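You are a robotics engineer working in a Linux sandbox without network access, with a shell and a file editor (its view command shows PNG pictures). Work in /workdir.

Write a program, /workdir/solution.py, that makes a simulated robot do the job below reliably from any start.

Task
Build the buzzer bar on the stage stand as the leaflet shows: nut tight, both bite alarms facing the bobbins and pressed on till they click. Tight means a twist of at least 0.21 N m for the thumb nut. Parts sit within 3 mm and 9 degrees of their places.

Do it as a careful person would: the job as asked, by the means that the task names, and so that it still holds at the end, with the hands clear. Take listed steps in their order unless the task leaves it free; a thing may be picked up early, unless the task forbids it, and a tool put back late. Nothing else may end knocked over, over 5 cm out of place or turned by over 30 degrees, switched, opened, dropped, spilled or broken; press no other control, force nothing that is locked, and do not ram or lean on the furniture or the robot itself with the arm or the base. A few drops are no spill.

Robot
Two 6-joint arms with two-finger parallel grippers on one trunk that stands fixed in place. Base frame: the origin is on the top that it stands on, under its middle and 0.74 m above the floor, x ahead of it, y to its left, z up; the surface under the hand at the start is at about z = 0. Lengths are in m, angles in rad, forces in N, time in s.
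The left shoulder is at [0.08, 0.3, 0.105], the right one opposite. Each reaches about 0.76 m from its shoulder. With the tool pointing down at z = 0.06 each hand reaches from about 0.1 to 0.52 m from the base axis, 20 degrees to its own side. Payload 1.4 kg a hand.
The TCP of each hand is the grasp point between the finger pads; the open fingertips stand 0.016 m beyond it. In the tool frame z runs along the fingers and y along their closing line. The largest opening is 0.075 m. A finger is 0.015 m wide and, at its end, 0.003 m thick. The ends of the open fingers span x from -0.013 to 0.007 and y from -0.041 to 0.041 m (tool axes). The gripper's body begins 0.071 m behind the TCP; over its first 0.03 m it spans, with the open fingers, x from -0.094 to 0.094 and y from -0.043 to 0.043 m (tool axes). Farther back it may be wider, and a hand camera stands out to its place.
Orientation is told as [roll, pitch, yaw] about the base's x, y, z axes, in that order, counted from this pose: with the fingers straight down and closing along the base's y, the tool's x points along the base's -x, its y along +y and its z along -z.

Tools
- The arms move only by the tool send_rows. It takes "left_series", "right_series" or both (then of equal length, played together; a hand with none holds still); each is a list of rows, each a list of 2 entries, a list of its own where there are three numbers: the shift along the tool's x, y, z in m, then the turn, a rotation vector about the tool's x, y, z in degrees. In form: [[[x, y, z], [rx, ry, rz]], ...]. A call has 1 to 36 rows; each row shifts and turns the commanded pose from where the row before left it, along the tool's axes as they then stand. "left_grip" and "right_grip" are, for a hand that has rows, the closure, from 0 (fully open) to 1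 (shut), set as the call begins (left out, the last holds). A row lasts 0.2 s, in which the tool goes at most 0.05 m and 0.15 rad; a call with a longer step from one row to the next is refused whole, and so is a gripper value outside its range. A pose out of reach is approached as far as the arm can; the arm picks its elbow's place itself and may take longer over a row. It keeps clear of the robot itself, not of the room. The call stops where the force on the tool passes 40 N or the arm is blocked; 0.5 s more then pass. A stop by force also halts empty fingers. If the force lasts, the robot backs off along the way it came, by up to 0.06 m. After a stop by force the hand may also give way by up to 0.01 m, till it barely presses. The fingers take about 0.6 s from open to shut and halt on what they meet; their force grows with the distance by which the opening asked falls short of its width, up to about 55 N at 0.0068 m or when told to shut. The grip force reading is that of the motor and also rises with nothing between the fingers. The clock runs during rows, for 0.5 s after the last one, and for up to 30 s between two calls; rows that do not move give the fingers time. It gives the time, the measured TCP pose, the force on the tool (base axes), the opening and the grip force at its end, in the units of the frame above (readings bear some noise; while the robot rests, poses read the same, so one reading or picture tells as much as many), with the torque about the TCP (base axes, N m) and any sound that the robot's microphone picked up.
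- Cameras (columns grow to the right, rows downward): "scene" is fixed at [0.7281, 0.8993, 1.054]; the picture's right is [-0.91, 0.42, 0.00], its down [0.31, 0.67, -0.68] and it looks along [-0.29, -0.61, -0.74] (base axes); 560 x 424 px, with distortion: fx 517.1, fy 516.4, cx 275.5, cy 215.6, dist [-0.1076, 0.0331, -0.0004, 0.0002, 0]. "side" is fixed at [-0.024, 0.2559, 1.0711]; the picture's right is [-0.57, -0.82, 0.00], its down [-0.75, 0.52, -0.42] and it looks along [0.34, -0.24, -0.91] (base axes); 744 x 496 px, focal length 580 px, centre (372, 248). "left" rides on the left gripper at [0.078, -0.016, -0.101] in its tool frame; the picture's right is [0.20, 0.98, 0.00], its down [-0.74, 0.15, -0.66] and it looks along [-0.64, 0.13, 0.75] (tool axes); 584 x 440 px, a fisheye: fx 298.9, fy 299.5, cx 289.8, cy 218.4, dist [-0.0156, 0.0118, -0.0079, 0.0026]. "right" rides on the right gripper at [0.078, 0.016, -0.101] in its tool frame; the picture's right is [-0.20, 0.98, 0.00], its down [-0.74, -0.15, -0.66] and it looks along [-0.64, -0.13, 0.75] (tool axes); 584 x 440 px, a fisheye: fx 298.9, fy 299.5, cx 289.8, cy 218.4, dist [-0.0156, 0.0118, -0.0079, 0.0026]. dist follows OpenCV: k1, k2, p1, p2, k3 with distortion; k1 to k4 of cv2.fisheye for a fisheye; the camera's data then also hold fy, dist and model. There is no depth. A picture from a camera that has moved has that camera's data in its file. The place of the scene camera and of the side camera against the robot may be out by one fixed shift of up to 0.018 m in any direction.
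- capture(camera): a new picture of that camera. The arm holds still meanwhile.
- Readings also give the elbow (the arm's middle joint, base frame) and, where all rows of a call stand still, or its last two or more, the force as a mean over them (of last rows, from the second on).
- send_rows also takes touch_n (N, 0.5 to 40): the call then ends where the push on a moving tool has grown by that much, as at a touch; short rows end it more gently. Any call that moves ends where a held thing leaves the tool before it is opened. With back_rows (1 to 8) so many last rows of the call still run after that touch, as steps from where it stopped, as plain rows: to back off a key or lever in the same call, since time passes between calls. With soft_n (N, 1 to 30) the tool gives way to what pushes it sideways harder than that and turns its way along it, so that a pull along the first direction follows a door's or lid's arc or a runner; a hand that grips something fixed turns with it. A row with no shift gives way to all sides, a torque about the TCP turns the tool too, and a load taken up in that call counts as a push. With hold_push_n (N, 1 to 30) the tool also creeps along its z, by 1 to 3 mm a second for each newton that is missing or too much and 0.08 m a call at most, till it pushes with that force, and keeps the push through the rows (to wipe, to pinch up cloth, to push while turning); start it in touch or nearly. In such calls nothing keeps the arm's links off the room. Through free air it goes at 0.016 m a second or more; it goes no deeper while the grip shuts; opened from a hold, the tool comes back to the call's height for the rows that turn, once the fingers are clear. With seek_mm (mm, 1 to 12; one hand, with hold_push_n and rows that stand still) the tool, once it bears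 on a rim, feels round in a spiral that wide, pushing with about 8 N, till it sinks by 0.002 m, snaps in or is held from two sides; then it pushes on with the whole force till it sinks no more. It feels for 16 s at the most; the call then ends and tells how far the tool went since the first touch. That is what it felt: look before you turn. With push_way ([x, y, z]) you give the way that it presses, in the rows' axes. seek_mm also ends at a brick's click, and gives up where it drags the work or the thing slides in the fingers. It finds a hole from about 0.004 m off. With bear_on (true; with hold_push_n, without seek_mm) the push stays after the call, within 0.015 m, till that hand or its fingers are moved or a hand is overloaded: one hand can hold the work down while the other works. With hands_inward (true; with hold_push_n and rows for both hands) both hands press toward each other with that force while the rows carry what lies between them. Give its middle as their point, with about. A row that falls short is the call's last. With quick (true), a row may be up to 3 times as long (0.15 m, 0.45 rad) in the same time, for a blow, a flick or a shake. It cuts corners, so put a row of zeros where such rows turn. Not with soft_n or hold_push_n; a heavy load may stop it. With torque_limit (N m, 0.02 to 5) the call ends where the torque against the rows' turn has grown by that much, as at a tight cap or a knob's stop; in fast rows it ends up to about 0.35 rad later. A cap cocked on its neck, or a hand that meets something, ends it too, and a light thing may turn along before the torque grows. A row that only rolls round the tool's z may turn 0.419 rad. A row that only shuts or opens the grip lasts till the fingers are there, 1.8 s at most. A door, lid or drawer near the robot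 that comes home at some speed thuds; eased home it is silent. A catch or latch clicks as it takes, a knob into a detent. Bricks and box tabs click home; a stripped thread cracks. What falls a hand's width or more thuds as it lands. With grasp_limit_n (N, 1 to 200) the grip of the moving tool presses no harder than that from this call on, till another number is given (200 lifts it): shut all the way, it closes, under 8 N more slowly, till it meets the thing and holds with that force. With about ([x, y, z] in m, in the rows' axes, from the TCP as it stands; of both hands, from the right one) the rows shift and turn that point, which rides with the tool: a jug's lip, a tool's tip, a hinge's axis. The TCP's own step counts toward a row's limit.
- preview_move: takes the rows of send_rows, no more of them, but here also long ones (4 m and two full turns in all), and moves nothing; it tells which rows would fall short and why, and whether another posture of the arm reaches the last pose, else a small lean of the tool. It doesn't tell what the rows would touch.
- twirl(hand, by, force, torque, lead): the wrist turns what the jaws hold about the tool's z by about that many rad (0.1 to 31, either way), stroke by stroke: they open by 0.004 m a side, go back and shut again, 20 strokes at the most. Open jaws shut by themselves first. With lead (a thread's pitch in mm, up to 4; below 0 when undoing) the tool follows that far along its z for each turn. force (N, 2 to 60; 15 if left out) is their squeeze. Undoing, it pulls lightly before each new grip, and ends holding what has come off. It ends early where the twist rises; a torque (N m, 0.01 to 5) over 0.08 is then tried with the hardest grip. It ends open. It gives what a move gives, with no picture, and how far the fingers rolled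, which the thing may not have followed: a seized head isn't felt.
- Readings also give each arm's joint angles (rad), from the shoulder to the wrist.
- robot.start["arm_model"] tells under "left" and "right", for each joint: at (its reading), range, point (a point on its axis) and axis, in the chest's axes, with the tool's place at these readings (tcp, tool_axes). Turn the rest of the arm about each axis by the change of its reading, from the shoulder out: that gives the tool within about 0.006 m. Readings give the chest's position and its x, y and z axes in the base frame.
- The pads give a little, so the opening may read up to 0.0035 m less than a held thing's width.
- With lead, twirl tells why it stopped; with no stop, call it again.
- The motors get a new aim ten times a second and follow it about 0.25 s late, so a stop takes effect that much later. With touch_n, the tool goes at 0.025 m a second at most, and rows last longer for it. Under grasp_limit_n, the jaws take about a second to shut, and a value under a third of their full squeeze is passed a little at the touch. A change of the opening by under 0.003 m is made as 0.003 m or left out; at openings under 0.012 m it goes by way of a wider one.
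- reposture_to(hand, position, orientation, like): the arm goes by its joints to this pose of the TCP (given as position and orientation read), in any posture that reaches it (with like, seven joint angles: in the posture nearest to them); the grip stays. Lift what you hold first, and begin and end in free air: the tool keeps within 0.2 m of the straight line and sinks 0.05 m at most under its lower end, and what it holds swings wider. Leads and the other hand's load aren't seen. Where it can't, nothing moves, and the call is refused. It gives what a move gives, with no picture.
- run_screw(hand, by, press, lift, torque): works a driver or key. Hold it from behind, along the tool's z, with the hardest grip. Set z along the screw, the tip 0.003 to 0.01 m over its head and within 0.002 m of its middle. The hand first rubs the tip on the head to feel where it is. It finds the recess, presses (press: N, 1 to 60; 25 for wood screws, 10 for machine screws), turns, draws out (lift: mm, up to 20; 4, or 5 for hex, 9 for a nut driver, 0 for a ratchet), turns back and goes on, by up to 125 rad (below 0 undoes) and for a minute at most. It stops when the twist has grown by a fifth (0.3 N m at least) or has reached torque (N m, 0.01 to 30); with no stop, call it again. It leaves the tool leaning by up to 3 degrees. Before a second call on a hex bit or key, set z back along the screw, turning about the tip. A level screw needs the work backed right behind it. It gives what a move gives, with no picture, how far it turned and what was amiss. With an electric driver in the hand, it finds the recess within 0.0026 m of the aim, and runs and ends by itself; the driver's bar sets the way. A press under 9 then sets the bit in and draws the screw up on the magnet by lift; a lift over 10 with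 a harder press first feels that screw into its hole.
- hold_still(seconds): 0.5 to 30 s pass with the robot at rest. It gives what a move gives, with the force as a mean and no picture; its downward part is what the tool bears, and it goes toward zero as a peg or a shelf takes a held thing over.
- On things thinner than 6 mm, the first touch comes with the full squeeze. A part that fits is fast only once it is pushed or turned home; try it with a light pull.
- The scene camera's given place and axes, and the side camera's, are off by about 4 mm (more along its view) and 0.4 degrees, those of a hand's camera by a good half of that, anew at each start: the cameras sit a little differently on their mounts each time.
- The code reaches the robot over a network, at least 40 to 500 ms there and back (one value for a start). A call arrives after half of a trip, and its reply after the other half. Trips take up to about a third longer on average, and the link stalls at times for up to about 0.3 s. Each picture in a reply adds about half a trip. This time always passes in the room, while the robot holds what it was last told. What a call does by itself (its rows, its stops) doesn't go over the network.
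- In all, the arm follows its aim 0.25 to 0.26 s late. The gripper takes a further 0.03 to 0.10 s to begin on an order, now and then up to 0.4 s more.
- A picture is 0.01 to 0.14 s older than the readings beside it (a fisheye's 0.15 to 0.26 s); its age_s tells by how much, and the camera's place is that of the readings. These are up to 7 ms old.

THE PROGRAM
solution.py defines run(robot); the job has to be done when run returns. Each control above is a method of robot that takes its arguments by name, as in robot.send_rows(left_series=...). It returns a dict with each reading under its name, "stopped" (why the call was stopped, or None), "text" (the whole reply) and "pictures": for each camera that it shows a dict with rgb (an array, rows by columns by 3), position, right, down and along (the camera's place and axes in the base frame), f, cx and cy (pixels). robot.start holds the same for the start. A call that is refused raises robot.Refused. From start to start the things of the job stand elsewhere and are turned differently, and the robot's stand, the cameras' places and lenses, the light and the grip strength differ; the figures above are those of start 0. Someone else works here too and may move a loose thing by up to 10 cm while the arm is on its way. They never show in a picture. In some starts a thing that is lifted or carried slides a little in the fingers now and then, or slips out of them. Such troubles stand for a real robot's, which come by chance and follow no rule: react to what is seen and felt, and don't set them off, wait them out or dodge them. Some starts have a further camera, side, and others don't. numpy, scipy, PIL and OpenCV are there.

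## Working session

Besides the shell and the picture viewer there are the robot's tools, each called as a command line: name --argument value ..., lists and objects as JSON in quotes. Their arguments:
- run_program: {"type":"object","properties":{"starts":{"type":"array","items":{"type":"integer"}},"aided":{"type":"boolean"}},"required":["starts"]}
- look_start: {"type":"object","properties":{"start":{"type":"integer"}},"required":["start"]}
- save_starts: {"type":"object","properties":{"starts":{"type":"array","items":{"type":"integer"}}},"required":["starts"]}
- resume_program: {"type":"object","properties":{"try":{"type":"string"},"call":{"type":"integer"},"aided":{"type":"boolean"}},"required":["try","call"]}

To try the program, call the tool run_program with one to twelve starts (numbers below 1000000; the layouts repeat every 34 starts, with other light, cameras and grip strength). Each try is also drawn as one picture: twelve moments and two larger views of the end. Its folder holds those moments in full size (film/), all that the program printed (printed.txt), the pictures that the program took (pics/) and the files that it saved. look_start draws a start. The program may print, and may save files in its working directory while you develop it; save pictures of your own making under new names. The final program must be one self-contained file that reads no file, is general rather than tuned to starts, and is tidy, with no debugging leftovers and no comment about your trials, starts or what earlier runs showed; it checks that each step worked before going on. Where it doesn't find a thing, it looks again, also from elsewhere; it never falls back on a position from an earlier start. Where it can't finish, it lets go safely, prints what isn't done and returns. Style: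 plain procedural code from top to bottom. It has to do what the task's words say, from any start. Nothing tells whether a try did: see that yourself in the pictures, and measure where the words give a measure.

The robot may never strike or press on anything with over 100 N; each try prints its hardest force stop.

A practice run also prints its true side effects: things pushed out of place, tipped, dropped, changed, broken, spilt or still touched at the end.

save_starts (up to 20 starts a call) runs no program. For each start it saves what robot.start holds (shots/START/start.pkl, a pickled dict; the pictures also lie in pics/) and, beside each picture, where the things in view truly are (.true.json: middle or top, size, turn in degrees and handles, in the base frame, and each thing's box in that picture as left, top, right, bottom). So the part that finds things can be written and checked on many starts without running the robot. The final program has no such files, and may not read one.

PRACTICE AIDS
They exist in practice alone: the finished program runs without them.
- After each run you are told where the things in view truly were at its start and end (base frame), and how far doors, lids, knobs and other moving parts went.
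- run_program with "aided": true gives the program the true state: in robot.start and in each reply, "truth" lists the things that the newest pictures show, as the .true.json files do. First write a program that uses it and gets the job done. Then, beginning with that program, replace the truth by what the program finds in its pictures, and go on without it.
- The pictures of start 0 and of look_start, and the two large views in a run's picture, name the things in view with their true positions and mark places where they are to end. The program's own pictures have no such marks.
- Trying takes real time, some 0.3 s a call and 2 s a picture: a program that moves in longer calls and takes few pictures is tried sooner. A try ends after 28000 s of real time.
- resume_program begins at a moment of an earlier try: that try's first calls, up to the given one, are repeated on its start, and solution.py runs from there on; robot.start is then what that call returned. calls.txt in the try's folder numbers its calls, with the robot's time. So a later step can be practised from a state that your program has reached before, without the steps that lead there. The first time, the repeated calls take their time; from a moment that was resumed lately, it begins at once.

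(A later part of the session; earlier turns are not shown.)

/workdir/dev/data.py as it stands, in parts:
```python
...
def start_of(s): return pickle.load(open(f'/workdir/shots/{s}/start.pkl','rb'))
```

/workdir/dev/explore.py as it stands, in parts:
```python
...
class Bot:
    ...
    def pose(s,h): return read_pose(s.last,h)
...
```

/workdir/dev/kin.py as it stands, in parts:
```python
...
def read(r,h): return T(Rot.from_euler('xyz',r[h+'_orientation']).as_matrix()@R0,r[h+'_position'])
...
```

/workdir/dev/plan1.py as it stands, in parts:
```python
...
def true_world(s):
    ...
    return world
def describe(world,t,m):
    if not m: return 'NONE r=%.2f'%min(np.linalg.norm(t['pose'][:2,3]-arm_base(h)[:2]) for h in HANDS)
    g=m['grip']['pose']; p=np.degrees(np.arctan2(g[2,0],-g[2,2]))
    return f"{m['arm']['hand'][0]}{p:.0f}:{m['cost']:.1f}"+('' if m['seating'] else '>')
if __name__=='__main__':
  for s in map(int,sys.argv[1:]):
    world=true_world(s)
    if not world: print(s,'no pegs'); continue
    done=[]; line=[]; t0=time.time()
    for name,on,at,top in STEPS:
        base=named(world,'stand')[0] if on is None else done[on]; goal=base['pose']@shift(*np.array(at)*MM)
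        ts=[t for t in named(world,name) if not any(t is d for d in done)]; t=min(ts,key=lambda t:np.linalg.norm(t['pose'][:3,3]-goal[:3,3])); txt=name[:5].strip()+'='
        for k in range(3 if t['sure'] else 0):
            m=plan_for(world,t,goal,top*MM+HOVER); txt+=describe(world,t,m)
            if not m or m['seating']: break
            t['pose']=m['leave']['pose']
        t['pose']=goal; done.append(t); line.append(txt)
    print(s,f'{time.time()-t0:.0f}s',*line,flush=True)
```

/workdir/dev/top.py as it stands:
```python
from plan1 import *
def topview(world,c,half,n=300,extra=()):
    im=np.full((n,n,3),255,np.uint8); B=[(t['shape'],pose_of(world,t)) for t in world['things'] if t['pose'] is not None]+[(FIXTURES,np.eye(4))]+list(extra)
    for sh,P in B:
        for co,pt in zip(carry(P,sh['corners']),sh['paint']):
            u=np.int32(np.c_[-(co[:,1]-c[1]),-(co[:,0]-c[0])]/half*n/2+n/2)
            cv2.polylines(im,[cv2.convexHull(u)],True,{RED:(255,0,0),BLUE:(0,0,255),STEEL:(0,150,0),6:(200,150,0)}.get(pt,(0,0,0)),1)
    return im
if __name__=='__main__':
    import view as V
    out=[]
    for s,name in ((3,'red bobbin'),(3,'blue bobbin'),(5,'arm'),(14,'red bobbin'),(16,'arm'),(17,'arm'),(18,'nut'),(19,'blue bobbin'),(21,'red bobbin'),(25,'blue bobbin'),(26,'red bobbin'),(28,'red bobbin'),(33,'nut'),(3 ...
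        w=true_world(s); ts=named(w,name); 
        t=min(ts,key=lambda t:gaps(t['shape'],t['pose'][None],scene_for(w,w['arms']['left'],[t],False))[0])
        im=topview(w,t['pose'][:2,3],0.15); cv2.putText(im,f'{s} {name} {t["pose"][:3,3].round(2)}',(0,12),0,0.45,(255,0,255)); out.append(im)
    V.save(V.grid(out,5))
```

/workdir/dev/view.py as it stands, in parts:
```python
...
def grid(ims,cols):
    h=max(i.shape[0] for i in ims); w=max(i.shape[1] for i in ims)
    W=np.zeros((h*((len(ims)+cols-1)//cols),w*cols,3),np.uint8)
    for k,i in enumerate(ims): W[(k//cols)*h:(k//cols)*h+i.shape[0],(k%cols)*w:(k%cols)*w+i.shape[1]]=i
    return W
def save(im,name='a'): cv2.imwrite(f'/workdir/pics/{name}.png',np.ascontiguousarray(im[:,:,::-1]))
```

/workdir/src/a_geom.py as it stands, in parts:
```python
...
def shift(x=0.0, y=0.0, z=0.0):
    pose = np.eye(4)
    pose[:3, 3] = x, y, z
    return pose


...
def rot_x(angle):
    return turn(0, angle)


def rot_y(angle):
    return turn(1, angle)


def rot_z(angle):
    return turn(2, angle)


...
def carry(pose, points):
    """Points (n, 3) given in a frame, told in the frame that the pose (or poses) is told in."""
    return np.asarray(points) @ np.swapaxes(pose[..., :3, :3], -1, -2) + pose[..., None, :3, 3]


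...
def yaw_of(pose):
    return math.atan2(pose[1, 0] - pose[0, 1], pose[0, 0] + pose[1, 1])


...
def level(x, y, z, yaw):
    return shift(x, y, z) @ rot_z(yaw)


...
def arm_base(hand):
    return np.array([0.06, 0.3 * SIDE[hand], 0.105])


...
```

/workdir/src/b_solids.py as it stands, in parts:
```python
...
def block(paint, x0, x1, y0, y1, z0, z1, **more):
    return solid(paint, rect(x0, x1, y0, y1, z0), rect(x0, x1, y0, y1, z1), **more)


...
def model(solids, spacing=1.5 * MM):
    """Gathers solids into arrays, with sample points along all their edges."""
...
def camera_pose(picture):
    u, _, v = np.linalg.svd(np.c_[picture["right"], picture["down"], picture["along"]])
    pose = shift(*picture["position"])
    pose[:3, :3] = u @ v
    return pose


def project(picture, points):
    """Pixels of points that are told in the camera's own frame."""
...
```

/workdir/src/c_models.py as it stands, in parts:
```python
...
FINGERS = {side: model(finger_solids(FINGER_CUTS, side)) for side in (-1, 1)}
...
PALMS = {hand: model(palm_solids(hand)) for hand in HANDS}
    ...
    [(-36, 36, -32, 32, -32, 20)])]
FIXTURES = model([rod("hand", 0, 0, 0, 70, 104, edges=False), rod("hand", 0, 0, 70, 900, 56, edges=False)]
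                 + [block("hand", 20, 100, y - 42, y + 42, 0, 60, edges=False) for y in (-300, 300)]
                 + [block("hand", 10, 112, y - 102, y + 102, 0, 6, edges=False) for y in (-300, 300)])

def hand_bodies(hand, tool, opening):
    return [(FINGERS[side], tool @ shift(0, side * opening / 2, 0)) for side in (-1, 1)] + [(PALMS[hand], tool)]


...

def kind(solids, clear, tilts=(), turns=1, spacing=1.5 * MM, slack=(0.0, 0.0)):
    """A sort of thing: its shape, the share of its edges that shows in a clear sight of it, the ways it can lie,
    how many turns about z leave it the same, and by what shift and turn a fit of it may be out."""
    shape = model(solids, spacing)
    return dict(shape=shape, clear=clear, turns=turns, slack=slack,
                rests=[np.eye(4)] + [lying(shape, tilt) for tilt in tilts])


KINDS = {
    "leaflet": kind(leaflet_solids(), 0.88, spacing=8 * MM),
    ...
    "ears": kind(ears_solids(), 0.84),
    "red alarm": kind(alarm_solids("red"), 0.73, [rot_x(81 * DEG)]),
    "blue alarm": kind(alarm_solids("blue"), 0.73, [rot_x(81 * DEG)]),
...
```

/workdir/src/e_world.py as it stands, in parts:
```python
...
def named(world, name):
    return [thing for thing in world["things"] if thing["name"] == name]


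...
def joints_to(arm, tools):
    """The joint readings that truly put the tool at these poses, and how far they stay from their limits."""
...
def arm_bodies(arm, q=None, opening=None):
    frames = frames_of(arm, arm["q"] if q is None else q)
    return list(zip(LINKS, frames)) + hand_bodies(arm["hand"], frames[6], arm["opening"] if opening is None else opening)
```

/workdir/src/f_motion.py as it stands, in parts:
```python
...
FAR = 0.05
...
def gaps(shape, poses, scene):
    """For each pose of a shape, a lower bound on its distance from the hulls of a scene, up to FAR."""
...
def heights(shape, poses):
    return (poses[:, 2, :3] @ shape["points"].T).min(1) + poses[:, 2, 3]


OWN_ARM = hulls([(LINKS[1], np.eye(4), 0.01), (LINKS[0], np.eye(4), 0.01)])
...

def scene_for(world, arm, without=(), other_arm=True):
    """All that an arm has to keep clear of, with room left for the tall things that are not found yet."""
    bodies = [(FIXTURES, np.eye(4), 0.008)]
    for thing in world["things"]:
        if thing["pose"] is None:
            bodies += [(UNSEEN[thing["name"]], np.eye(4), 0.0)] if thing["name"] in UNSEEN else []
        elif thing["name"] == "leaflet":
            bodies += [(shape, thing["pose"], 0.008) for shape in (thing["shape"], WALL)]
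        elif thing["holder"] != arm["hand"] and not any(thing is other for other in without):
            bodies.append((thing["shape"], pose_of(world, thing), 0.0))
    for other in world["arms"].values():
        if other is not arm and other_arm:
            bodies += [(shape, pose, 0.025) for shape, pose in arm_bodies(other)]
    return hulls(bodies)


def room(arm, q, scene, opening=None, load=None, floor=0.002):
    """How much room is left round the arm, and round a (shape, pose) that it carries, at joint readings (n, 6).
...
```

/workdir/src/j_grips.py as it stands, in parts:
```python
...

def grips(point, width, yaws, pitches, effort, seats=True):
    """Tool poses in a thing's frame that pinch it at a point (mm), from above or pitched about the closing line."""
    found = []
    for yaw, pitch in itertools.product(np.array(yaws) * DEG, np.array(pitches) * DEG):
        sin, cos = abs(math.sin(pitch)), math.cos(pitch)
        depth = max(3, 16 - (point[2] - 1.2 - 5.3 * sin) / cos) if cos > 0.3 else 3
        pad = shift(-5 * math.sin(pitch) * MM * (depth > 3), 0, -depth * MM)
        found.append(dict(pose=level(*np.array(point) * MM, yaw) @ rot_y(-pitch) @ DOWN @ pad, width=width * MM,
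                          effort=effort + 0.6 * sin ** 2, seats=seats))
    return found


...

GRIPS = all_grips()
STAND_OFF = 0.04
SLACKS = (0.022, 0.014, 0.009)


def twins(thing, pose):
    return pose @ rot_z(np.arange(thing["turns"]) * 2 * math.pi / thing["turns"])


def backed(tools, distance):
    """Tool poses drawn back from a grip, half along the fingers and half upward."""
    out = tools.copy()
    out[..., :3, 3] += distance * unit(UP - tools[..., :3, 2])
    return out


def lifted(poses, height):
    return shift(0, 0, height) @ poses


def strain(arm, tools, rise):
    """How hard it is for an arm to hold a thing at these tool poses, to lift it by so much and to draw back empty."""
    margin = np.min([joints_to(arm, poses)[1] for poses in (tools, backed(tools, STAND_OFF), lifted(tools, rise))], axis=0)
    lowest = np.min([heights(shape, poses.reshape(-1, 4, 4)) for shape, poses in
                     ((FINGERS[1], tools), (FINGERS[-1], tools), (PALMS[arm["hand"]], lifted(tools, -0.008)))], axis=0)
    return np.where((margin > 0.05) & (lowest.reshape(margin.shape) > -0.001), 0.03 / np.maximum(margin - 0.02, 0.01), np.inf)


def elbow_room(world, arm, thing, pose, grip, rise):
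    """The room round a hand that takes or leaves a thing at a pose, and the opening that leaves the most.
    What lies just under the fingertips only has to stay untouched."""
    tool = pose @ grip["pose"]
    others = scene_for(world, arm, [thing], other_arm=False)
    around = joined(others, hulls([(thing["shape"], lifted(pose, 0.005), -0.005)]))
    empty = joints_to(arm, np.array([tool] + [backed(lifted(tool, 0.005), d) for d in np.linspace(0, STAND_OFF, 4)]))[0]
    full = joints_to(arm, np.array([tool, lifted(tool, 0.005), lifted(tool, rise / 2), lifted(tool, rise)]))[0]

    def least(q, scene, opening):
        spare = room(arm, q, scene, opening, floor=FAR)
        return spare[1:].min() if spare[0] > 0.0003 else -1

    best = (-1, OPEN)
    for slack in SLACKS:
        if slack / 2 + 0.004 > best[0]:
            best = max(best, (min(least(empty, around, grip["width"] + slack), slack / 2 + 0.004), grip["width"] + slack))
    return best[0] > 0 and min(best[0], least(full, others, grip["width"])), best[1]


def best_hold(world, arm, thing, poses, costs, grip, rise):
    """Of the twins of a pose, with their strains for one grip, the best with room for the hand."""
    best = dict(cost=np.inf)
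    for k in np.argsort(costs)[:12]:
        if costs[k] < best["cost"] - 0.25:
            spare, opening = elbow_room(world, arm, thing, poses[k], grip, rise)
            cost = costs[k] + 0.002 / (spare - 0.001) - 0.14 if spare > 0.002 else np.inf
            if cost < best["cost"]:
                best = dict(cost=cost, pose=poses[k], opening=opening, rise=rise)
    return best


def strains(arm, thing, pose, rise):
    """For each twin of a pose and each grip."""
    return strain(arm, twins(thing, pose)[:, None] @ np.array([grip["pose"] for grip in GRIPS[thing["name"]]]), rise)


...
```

View /workdir/pics/a.png

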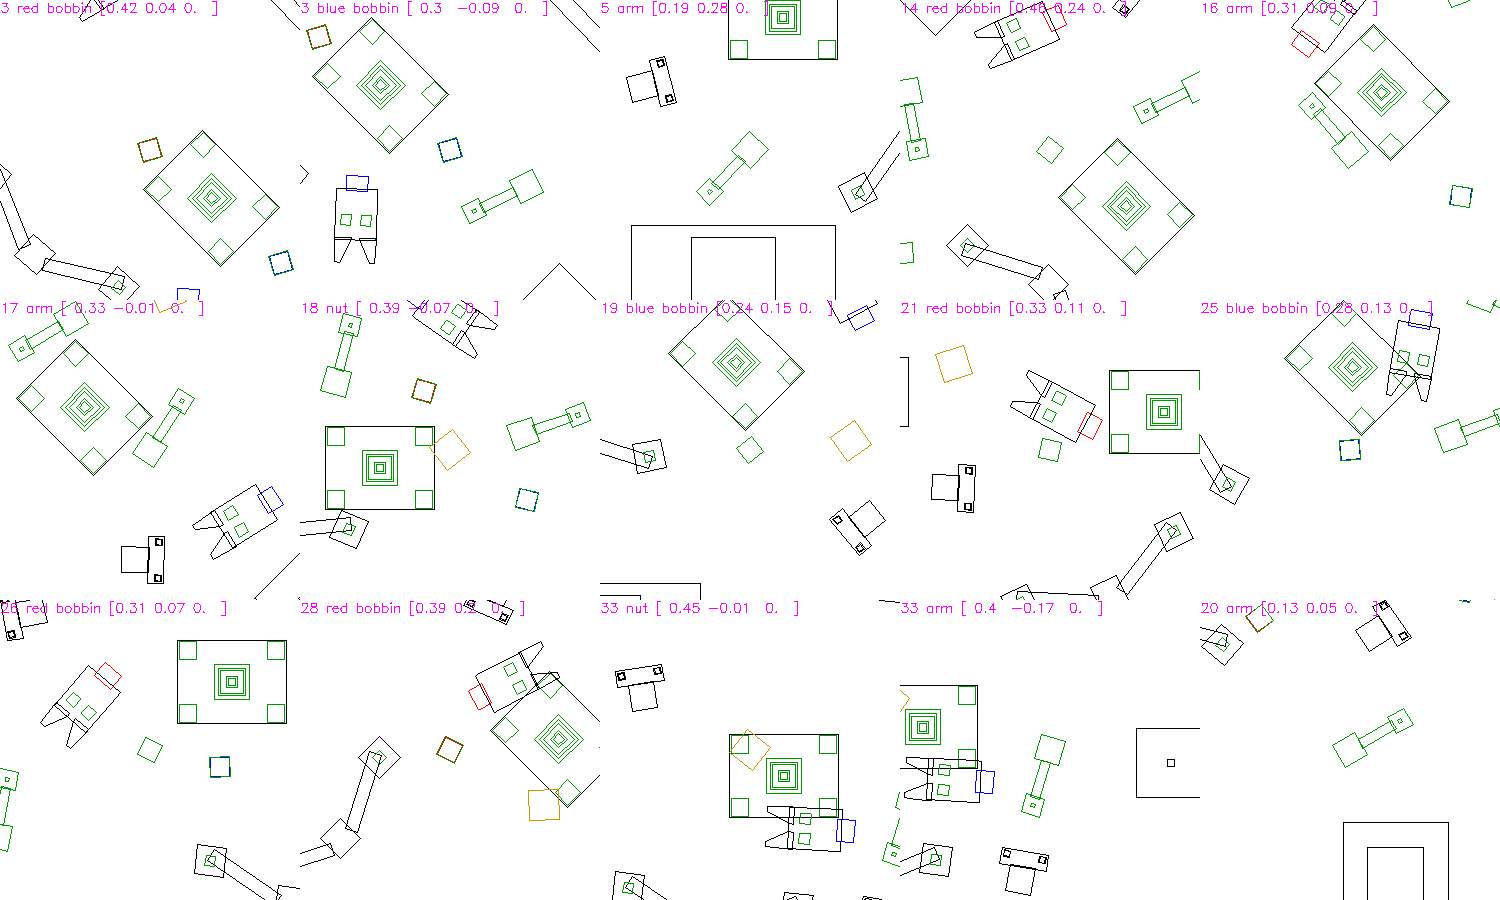

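```bash
cd /workdir; python - <<'E'
p='/workdir/src/j_grips.py'; s=open(p).read()
s=s.replace("effort=effort + 0.6 * sin ** 2","effort=effort + (1.0 if depth > 3 else 0.6) * sin ** 2")
a=s.index('def twins(');b=s.index('def backed(')
s=s[:a]+'''def twins(thing, poses):
    return poses[..., None, :, :] @ rot_z(np.arange(thing["turns"]) * 2 * math.pi / thing["turns"])


'''+s[b:]
a=s.index('def strain(');b=s.index('def elbow_room(')
s=s[:a]+'''def strains(arm, thing, poses, rise):
    """How hard it is for an arm to hold a thing, to lift it by so much and to draw back empty:
    for each of some poses that differ only in place and yaw, for each of their twins, and for each grip."""
    tools = twins(thing, poses)[:, :, None] @ np.array([grip["pose"] for grip in GRIPS[thing["name"]]])
    first, costs = tools[0].reshape(-1, 4, 4), np.full(tools.shape[:3], np.inf)
    lowest = np.min([heights(FINGERS[1], first), heights(FINGERS[-1], first), heights(PALMS[arm["hand"]], first) - 0.008], axis=0)
    open_to = np.broadcast_to((lowest > -0.001).reshape(tools.shape[1:3]), costs.shape)
    tools = tools[open_to]
    margin = np.min([joints_to(arm, at)[1] for at in (tools, backed(tools, STAND_OFF), lifted(tools, rise))], axis=0)
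    costs[open_to] = np.where(margin > 0.05, 0.03 / np.maximum(margin - 0.02, 0.01), np.inf)
    return costs


'''+s[b:]
s=s.replace('''def elbow_room(world, arm, thing, pose, grip, rise):''','''def elbow_room(arm, others, thing, pose, grip, rise):''').replace('''    others = scene_for(world, arm, [thing], other_arm=False)
    around''','''    around''')
a=s.index('def best_hold(')
s=s[:a]+'''def holds(world, thing, pose, rise, seating=False, more=()):
    """For each arm and grip, the best way to hold a thing at a pose or at one of its twins, with its cost."""
    found = []
    for arm in world["arms"].values():
        others = scene_for(world, arm, [thing], other_arm=False, more=more)
        for grip, costs in zip(GRIPS[thing["name"]], strains(arm, thing, pose[None], rise)[0].T):
            best = dict(cost=np.inf, arm=arm, grip=grip)
            for k in np.argsort(costs)[:12]:
                if costs[k] < best["cost"] - 0.25 and (grip["seats"] or not seating):
                    spare, opening = elbow_room(arm, others, thing, twins(thing, pose)[k], grip, rise)
                    cost = costs[k] + 0.002 / (spare - 0.001) - 0.14 if spare > 0.002 else np.inf
                    if cost < best["cost"]:
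                        best.update(cost=cost, pose=twins(thing, pose)[k], opening=opening)
            found.append(best)
    return found


def costs_of(found):
    return np.array([hold["cost"] + hold["grip"]["effort"] / 2 for hold in found])


def free_places(world, thing, rest):
    """Random poses in which a thing would rest on the table near the stand, well clear of all else."""
    rng, count = world["rng"], 900 if thing["turns"] == 1 else 150
    poses = rot_z(rng.uniform(-math.pi, math.pi, count))
    spots = np.c_[rng.uniform(-0.33, 0.33, count), rng.uniform(-0.25, 0.1, count), np.zeros(count)]
    poses[:, :2, 3] = carry(named(world, "stand")[0]["pose"], spots)[:, :2]
    poses = poses @ thing["rests"][rest]
    scene = scene_for(world, world["arms"]["left"], [thing], False, [(SITE, named(world, "stand")[0]["pose"], 0.0)])
    return poses[(gaps(thing["shape"], poses, scene) > 0.03) & (poses[:, 0, 3] > 0.1)]


def plan_for(world, thing, goal, rise, aside=False):
    """The next move on a thing's way to its seat: straight there, or to a place where it can be gripped anew.
    Gives how to take it, how to leave it, and whether that is at the seat."""
    takes, leaves = holds(world, thing, thing["pose"], LIFT), holds(world, thing, goal, rise, True)
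    before, after = costs_of(takes), costs_of(leaves)
    if aside:
        after = np.minimum(after, 5)
    k = np.argmin(before + after)
    bound = np.inf if aside else before[k] + after[k]
    best = (takes[k], leaves[k], True) if bound < np.inf else None
    if bound < REGRIP + 0.8:
        return best
    places = [free_places(world, thing, rest) for rest in range(thing["steady"])]
    there = np.vstack([np.hstack([strains(arm, thing, poses, LIFT).min(1) for arm in world["arms"].values()])
                       for poses in places if len(poses)]) + [hold["grip"]["effort"] / 2 for hold in takes]
    holding = after
    for _ in range(3):
        onward = (there + holding).min(1) + REGRIP
        holding = np.minimum(after, (there + onward[:, None]).min(0))
    totals, places = (there + before).min(1) + onward, np.vstack(places)
    for p in np.argsort(totals)[:8]:
        if totals[p] < bound - 0.3:
            drops = holds(world, thing, places[p], LIFT)
            first, second = before + costs_of(drops), holding + costs_of(drops)
            k = np.argmin(first)
            if first[k] + second.min() + REGRIP < bound:
                bound, best = first[k] + second.min() + REGRIP, (takes[k], drops[k], False)
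    return best
'''
s=s.replace('''STAND_OFF = 0.04
''','''STAND_OFF = 0.04
LIFT = 0.02
REGRIP = 1.2
SITE = model([block("table", -125, 125, -115, 45, 0, 100, edges=False)])
''')
open(p,'w').write(s)
p='/workdir/src/f_motion.py'; s=open(p).read()
s=s.replace("other_arm=True):","other_arm=True, more=()):").replace("bodies = [(FIXTURES, np.eye(4), 0.008)]","bodies = [(FIXTURES, np.eye(4), 0.008), *more]")
open(p,'w').write(s)
p='/workdir/src/c_models.py'; s=open(p).read()
s=s.replace('[rot_x(81 * DEG)]','ALARM_TILTS, steady=2').replace("def kind(solids, clear, tilts=(), turns=1,","def kind(solids, clear, tilts=(), steady=1, turns=1,").replace("turns=turns, slack","steady=steady, turns=turns, slack")
s=s.replace("the ways it can lie,\n    how many turns about z leave it the same, and","the ways it can lie\n    and how many of them need no prop, how many turns about z leave it the same, and")
s=s.replace('KINDS = {','ALARM_TILTS = [rot_x(angle * DEG) for angle in (81, 97, 68)]\nKINDS = {')
open(p,'w').write(s)
p='/workdir/dev/plan1.py'; s=open(p).read()
a=s.index('def describe')
s=s[:a]+'''def describe(world,t,m):
    if not m: return 'NONE r=%.2f'%min(np.linalg.norm(t['pose'][:2,3]-arm_base(h)[:2]) for h in HANDS)
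    g=m[0]['grip']['pose']; p=np.degrees(np.arctan2(g[2,0],-g[2,2]))
    return f"{m[0]['arm']['hand'][0]}{p:.0f}:{m[0]['cost']+m[1]['cost']:.1f}"+('' if m[2] else '>')
if __name__=='__main__':
  for s in map(int,sys.argv[1:]):
    world=true_world(s)
    if not world: print(s,'no pegs'); continue
    done=[]; line=[]; t0=time.time(); goals=[]
    for name,on,at,top in STEPS:
        goal=(named(world,'stand')[0]['pose'] if on is None else goals[on])@shift(*np.array(at)*MM)
        ts=[t for t in named(world,name) if not any(t is d for d in done)]; t=min(ts,key=lambda t:np.linalg.norm(t['pose'][:3,3]-goal[:3,3]))
        ghost=[(d['shape'],g,0.) for d,g in zip(done,goals)]
        if ghost and t['sure'] and costs_of(holds(world,t,t['pose'],LIFT,more=ghost)).min()>1.2:
            m=plan_for(world,t,goal,top*MM+HOVER,True); line.append('ASIDE '+name+describe(world,t,m))
            if m: t['pose']=m[1]['pose']
        done.append(t); goals.append(goal)
    for (name,on,at,top),t,goal in zip(STEPS,done,goals):
        txt=name[:5].strip()+'='
        for k in range(4 if t['sure'] else 0):
            m=plan_for(world,t,goal,top*MM+HOVER); txt+=describe(world,t,m)
            if not m or m[2]: break
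            t['pose']=m[1]['pose']
        t['pose']=goal
        if 'NONE' in txt or txt.count('>')>1+('alarm' in name) or (m and m[1]['cost']>1): line.append(txt)
        line[:0]=[]; world['n']=world.get('n',0)+k+1
    print(s,f'{time.time()-t0:.0f}s',world['n'],*line,flush=True)
'''
open(p,'w').write(s)
E
cd dev; export OMP_NUM_THREADS=1 OPENBLAS_NUM_THREADS=1; (timeout 570 python plan1.py 0 1 2 3 4 5 6 7 8 9 10 11 12 13 14 15 16 > /tmp/p1.txt &  timeout 570 python plan1.py 17 18 19 20 21 22 23 24 25 26 27 28 29 30 31 33 > /tmp/p2.txt; wait); cat /tmp/p1.txt /tmp/p2.txt
```

```text
0 16s 14
1 21s 13 ASIDE red alarmr42:1.1>
2 18s 16
3 24s 13 ASIDE red alarmNONE r=0.60 ASIDE red bobbinr-21:0.1> ASIDE blue bobbinr0:0.2> bar=NONE r=0.29 red a=NONE r=0.60
4 15s 14
5 15s 15 ASIDE armNONE r=0.13 arm=NONE r=0.13
6 15s 12 ASIDE blue alarmNONE r=0.16 blue=NONE r=0.16
7 11s 13 ASIDE red alarmNONE r=0.55 red a=NONE r=0.55
8 17s 12 ASIDE blue alarmNONE r=0.32 blue=NONE r=0.32
9 19s 14 ASIDE red alarmNONE r=0.56 red a=NONE r=0.56
10 10s 14 ASIDE blue alarmNONE r=0.20 blue=NONE r=0.20
11 14s 13 ASIDE armr-35:1.6>
12 19s 13
13 12s 16
14 10s 14 ASIDE red bobbinl-14:0.1>
15 17s 14 ASIDE red alarml35:0.3> ASIDE blue alarml56:0.9>
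16 18s 13 ASIDE armNONE r=0.33 arm=NONE r=0.33
17 20s 14 ASIDE arml5:0.3>
18 21s 14 ASIDE nutl-20:0.3>
19 17s 14 ASIDE blue bobbinl-14:0.2>
20 33s 17 arm=NONE r=0.26 blue=r49:0.3>r7:0.2>r14:0.2>l-42:0.3
21 19s 13 ASIDE red alarml-49:0.9> ASIDE blue alarmr-126:0.1> ASIDE red bobbinl14:0.2>
22 22s 13 ASIDE red alarml-126:0.1> ASIDE blue alarmr-56:0.5>
23 16s 16 arm=NONE r=0.18
24 19s 17
25 19s 17 ASIDE blue alarml84:0.4> ASIDE blue bobbinl-14:0.2>
26 18s 16 ASIDE red bobbinl-14:0.1>
27 16s 13 ASIDE red alarml42:0.3>
28 16s 14 ASIDE red alarmNONE r=0.40 ASIDE red bobbinl-14:0.1> red a=NONE r=0.40
29 14s 14 ASIDE blue alarml-98:0.5>
30 15s 15 ASIDE blue alarmNONE r=0.43 blue=NONE r=0.43
31 15s 14 ASIDE blue alarml35:0.5>
33 16s 15 ASIDE nutNONE r=0.49 ASIDE armr0:0.4> ASIDE blue alarmr-126:0.4> nut=NONE r=0.49
```

```bash
cd /workdir/dev; cat > top2.py <<'E'
from top import *
import view as V
out=[]
for s,name in ((3,'red alarm'),(3,'bar'),(5,'arm'),(6,'blue alarm'),(7,'red alarm'),(8,'blue alarm'),(9,'red alarm'),(10,'blue alarm'),(28,'red alarm'),(30,'blue alarm'),(20,'stand'),(23,'stand')):
    w=true_world(s); ts=named(w,name)
    t=min(ts,key=lambda t:gaps(t['shape'],t['pose'][None],scene_for(w,w['arms']['left'],[t],False))[0])
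    c=t['pose'][:2,3]; im=topview(w,c,0.2,330); cv2.putText(im,f'{s} {name} {t["pose"][:3,3].round(2)}',(0,12),0,0.45,(255,0,255))
    for h in HANDS:
        d=arm_base(h)[:2]-c; cv2.line(im,(165,165),(int(165-d[1]/0.2*165),int(165-d[0]/0.2*165)),(255,180,255),1)
    out.append(im)
    if name!='stand': print(s,name,[(np.isfinite(strains(a,t,t['pose'][None],LIFT)).sum()) for a in w['arms'].values()],np.isfinite(costs_of(holds(w,t,t['pose'],LIFT))).sum())
V.save(V.grid(out,4))
E
python top2.py
```

```text
3 red alarm [np.int64(9), np.int64(0)] 0
3 bar [np.int64(63), np.int64(26)] 67
5 arm [np.int64(31), np.int64(1)] 0
6 blue alarm [np.int64(61), np.int64(17)] 0
7 red alarm [np.int64(0), np.int64(0)] 0
8 blue alarm [np.int64(31), np.int64(27)] 0
9 red alarm [np.int64(0), np.int64(0)] 0
10 blue alarm [np.int64(0), np.int64(30)] 0
28 red alarm [np.int64(23), np.int64(0)] 0
30 blue alarm [np.int64(36), np.int64(26)] 0
```

View /workdir/pics/a.png

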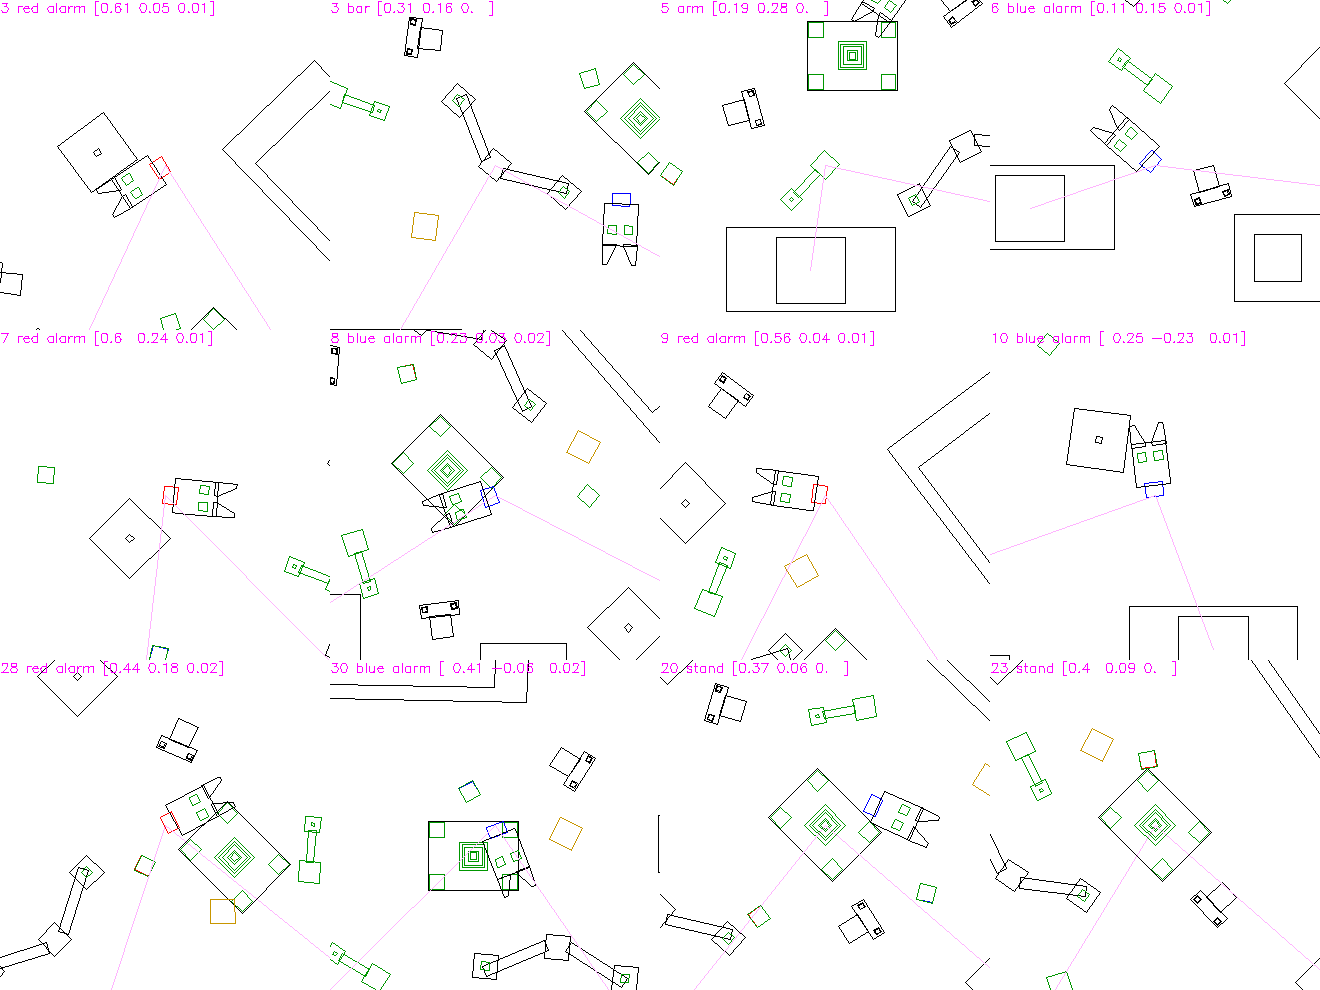

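```bash
cd /workdir; python - <<'E'
p='/workdir/src/j_grips.py'; s=open(p).read()
a=s.index('def grips(');b=s.index('GRIPS = all_grips()')
s=s[:a]+'''def grips(point, width, yaws, pitches, effort, seats=True, depth=3, askew=((0, 0),)):
    """Tool poses in a thing's frame that pinch it at a point (mm), from above or pitched about the closing line,
    which lies along y at yaw 0. The point lies at a depth past the TCP, or as deep as the table lets it.
    Askew grips are off the square by turns about the tool's x and z. Grips that don't seat only bring a thing nearer."""
    found = []
    for yaw, pitch, (lean, twist) in itertools.product(*(np.array(angles) * DEG for angles in (yaws, pitches, askew))):
        sin, cos = math.sin(pitch), math.cos(pitch)
        low = 16 - (point[2] - 1.2 - 5.3 * abs(sin)) / cos if cos > 0.3 else 0
        pad = shift(-5 * sin * MM * (low > depth), 0, -max(low, depth) * MM)
        found.append(dict(pose=level(*np.array(point) * MM, yaw) @ rot_y(-pitch) @ DOWN @ rot_x(lean) @ rot_z(twist) @ pad,
                          width=width * MM * (1 + 0.4 * math.hypot(lean, twist)), seats=seats, askew=math.hypot(lean, twist),
                          effort=effort + (1.0 if low > depth else 0.6) * sin ** 2 + 6 * math.hypot(lean, twist)))
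    return found


def all_grips():
    leaning, round_about, across = range(-45, 46, 5), range(-140, 141, 7), (90, 270)
    bar = grips((0, 0, 6.4), 28.6, (0, 180), leaning, 0)
    for s in (-1, 1):
        bar += grips((85 * s, -30, 30), 9.8, across, leaning[::2], 1.5, False)
        bar += grips((40 * s, -12.4, 6.4), 12.8, (-27.7 * s, 180 - 27.7 * s), leaning[::2], 0.5, False)
    arm = grips((0, 0, 3.4), 25.6, across, leaning, 0) + grips((0, -30, 3.4), 9.4, across, leaning[::2], 0.5, False)
    arm += grips((0, -58, 3.4), 18.8, [y + a for y in across for a in (-45, -22, 0, 22, 45)], leaning[::2], 0.8, False)
    ears = [grip for z in (40, 65, 90) for grip in grips((0, 24, z), 41.2, across, range(-56, 57, 7), z / 200)]
    for s in (-1, 1):
        ears += grips((18 * s, 24, 80), 5.2, (0, 180), range(-56, 57, 14), 1.5, False)
    alarm = [grip for z in (28, 40, 52) for grip in grips((0, 0, z), 41.4, across, round_about, abs(z - 40) / 100)]
    alarm += [grip for z in (24, 40, 56) for grip in grips((0, 6, z), 41.4, across, round_about[::2], 0.5, False, 10)]
    alarm += grips((0, 2, 7), 21.4, across, round_about[::2], 1.2, False, 10)
    alarm += grips((0, 5, 40), 41.4, across, range(-135, 136, 15), 0.3, False, 10,
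                   [(a * k, b * k) for a in (-12, 0, 12) for b in (-12, 0, 12) for k in (1, 1.8) if a or b])
    bobbin = grips((0, 0, 17), 19.2, (0,), round_about, 0)
    return {"bar": bar, "arm": arm, "ears": ears, "nut": grips((0, 0, 6.5), 29.4, (0,), leaning, 0),
            "red alarm": alarm, "blue alarm": alarm, "red bobbin": bobbin, "blue bobbin": bobbin}


'''+s[b:]
s=s.replace('''    lowest = np.min([heights(FINGERS[1], first), heights(FINGERS[-1], first), heights(PALMS[arm["hand"]], first) - 0.008], axis=0)
''','''    lowest = np.min([heights(FINGERS[1], first), heights(PALMS[arm["hand"]], first) - 0.008], axis=0)
''')
s=s.replace('''        spare = room(arm, q, scene, opening, floor=FAR)
        return spare[1:].min() if spare[0] > 0.0003 else -1
''','''        spare = room(arm, q, scene, opening, floor=np.r_[0.001, [FAR] * (len(q) - 1)])
        return spare[1:].min() if spare[0] > 0.0003 else -1
''')
s=s.replace('''            k = np.argmin(first)
''','''            k = np.argmin(first)
''')
open(p,'w').write(s)
p='/workdir/src/c_models.py'; s=open(p).read()
a=s.index('FIXTURES = ');b=s.index('def hand_bodies')
s=s[:a]+'''FIXTURES = model([rod("hand", 0, 0, 0, 75, 116, edges=False), rod("hand", 0, 0, 75, 900, 72, edges=False)]
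                 + [block("hand", 14, 106, y - 48, y + 48, 0, 66, edges=False) for y in (-300, 300)]
                 + [block("hand", 6, 116, y - 106, y + 106, 0, 6, edges=False) for y in (-300, 300)])


'''+s[b:]
open(p,'w').write(s)
p='/workdir/src/f_motion.py'; s=open(p).read()
s=s.replace("(FIXTURES, np.eye(4), 0.008), *more","(FIXTURES, np.eye(4), 0.0), *more")
open(p,'w').write(s)
E
cd dev; cat > why.py <<'E'
from plan1 import *
def why(w,t,n=4):
  for arm in w['arms'].values():
    c=strains(arm,t,t['pose'][None],LIFT)[0]; G=GRIPS[t['name']]; sc=scene_for(w,arm,[t],False)
    hs=[h for h in holds(w,t,t['pose'],LIFT) if h['arm'] is arm]; co=costs_of(hs)
    print(' ',arm['hand'],np.isfinite(c).sum(),np.isfinite(co).sum(),co.min().round(2),G[co.argmin()]['askew'])
    if not np.isfinite(co).any():
      for k in np.argsort(c.min(0)+[g['effort'] for g in G])[:n]:
        if not np.isfinite(c[:,k].min()): break
        tool=twins(t,t['pose'])[c[:,k].argmin()]@G[k]['pose']; q=joints_to(arm,tool[None])[0]; B=arm_bodies(arm,q,G[k]['width']+0.009); up=inv(B[1][1])
        print('    ',q[0].round(2),np.array([gaps(s,P,sc)[0] for s,P in B[2:]])*1e3,np.array([gaps(s,up@P,OWN_ARM)[0] for s,P in B[5:]])*1e3)
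if __name__=='__main__':
  np.set_printoptions(precision=1)
  for s,name in ((3,'red alarm'),(5,'arm'),(6,'blue alarm'),(7,'red alarm'),(8,'blue alarm'),(9,'red alarm'),(10,'blue alarm'),(28,'red alarm'),(30,'blue alarm'),(16,'arm')):
    w=true_world(s); ts=named(w,name)
    t=min(ts,key=lambda t:gaps(t['shape'],t['pose'][None],scene_for(w,w['arms']['left'],[t],False))[0]); print(s,name); why(w,t,2)
E
python why.py
```

```text
3 red alarm
  left 40 23 0.45 0.0
  right 0 0 inf 0.0
5 arm
  left 51 0 inf 0.0
     [-0.3 -0.3  2.5  0.9 -0.   0.5] [50.  50.  50.  42.8 18.1 21.3] [ -0.5  18.9 -31.4]
     [-0.3 -0.2  2.5  1.  -0.   0.4] [50.  49.5 50.  45.6 13.4 15. ] [  8.3  20.9 -33.9]
  right 2 0 inf 0.0
     [ 1.4  0.9  1.   0.4 -0.1 -0.1] [ 33.6  50.   50.   43.5   1.7 -10. ] [50. 50. 50.]
     [ 1.3  1.1  0.8  0.6 -0.4 -0.5] [50.  50.  50.  40.2 -3.1  1.4] [50. 50. 50.]
6 blue alarm
  left 227 24 1.33 0.20943951023931956
  right 74 9 0.89 0.0
7 red alarm
  left 45 38 1.33 0.20943951023931956
  right 0 0 inf 0.0
8 blue alarm
  left 128 5 1.26 0.0
  right 122 4 1.09 0.0
9 red alarm
  left 39 30 1.06 0.20943951023931956
  right 5 5 1.61 0.3769911184307752
10 blue alarm
  left 31 11 1.69 0.20943951023931956
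  right 123 47 0.62 0.0
28 red alarm
  left 107 39 0.83 0.0
  right 14 1 1.82 0.20943951023931956
30 blue alarm
  left 128 5 0.76 0.0
  right 105 3 0.71 0.0
16 arm
  left 107 13 0.61 0.0
  right 34 4 0.59 0.0
```

```bash
cd /workdir/dev; python - <<'E'
from why import *
np.set_printoptions(precision=1)
w=true_world(5); t=min(named(w,'arm'),key=lambda t:t['pose'][0,3]); arm=w['arms']['left']
c=strains(arm,t,t['pose'][None],LIFT)[0]; G=GRIPS['arm']; sc=scene_for(w,arm,[t],False); R=[]
for k in np.flatnonzero(np.isfinite(c[0])):
    tool=t['pose']@G[k]['pose']; q=joints_to(arm,tool[None])[0]; B=arm_bodies(arm,q,G[k]['width']+0.009); up=inv(B[1][1])
    a=np.r_[[gaps(s,P,sc)[0] for s,P in B[2:]],[gaps(s,up@P,OWN_ARM)[0] for s,P in B[5:]]]*1e3; R.append((a.min(),q[0],a))
for r in sorted(R,key=lambda r:-r[0])[:6]: print(r[1],r[2])
print(t['pose'][:3,3],yaw_of(t['pose'])/DEG)
E
```

```text
[-0.4  0.2  2.2  1.2 -0.2  0.3] [50.   7.4 25.1 17.5  2.6  3.9 43.6 50.   4.5]
[-0.4  0.1  2.3  1.1 -0.1  0.3] [50.  23.8 30.7 19.3  6.9  3.9 36.7 49.2 -2.9]
[-0.4  0.2  2.3  1.2 -0.2  0.3] [50.  10.  15.5 25.9  0.   6.7 19.4 26.6 -9.4]
[-0.5  0.3  2.2  1.2 -0.2  0.3] [ 50.  -10.4  25.   17.5  -0.9  -0.5  49.5  50.    9.6]
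[-0.4  0.   2.3  1.1 -0.1  0.3] [ 50.   20.2  37.3  28.7   7.6   3.9  28.9  42.1 -12.6]
[ 0.1  0.2  2.3  1.2 -0.1  0.1] [ 43.9   6.1   7.2   7.1 -15.8  -9.5  20.1  20.1 -11.9]
[0.2 0.3 0. ] -134.0
```

View /workdir/shots/5/pics/000_side.png

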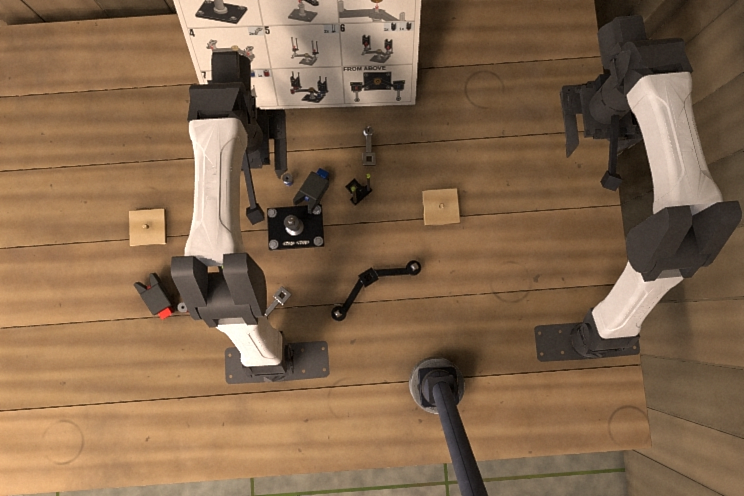

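```bash
cd /workdir/dev; python - <<'E'
from plan1 import *
import view as V
X=[];Ls=[]
for s in range(34):
    w=true_world(s)
    if not w: continue
    S=named(w,'stand')[0]['pose']
    for t in w['things']:
        if t['sure'] and t['name'] not in('leaflet','stand','peg block'): X.append(carry(inv(S)@t['pose'],[t['shape']['centre']])[0,:2])
    L=inv(S)@named(w,'leaflet')[0]['pose']; Ls.append(np.r_[L[:2,3],yaw_of(L)/DEG,[np.linalg.norm(a['pose'][:2,3]-b['pose'][:2,3]) for a,b in [named(w,'peg block')]]])
X=np.array(X);print(np.percentile(X,[0,2,50,98,100],axis=0)); print(np.percentile(Ls,[0,10,50,90,100],axis=0))
ims=[]
for s in (5,2,12,6):
    w=true_world(s); S=named(w,'stand')[0]['pose']; p=start_of(s)['pictures']['side']
    g=np.stack(np.meshgrid(np.linspace(-1,1,500),np.linspace(0.6,-0.8,350),[0.]),-1).reshape(-1,3)
    uv=project(p,carry(inv(camera_pose(p))@S,g)).reshape(350,500,2).astype(np.float32)
    im=cv2.remap(p['rgb'],uv[...,0],uv[...,1],cv2.INTER_LINEAR)
    for x in np.arange(-1,1,0.2): cv2.line(im,(int((x+1)*250),0),(int((x+1)*250),350),(0,255,255) if abs(x)>.01 else (255,0,0),1)
    for y in np.arange(-.8,.6,0.2): cv2.line(im,(0,int((0.6-y)*250)),(500,int((0.6-y)*250)),(0,255,255) if abs(y)>.01 else (255,0,0),1)
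    ims.append(im)
V.save(V.grid(ims,2))
E
```

```text
[[-0.436 -0.282]
 [-0.374 -0.241]
 [-0.009 -0.016]
 [ 0.359  0.185]
 [ 0.405  0.262]]
[[ -0.146   0.255 -10.      0.508]
 [ -0.061   0.278  -5.8     0.532]
 [  0.011   0.318  -1.      0.58 ]
 [  0.078   0.351   4.8     0.593]
 [  0.126   0.372  13.      0.619]]
```

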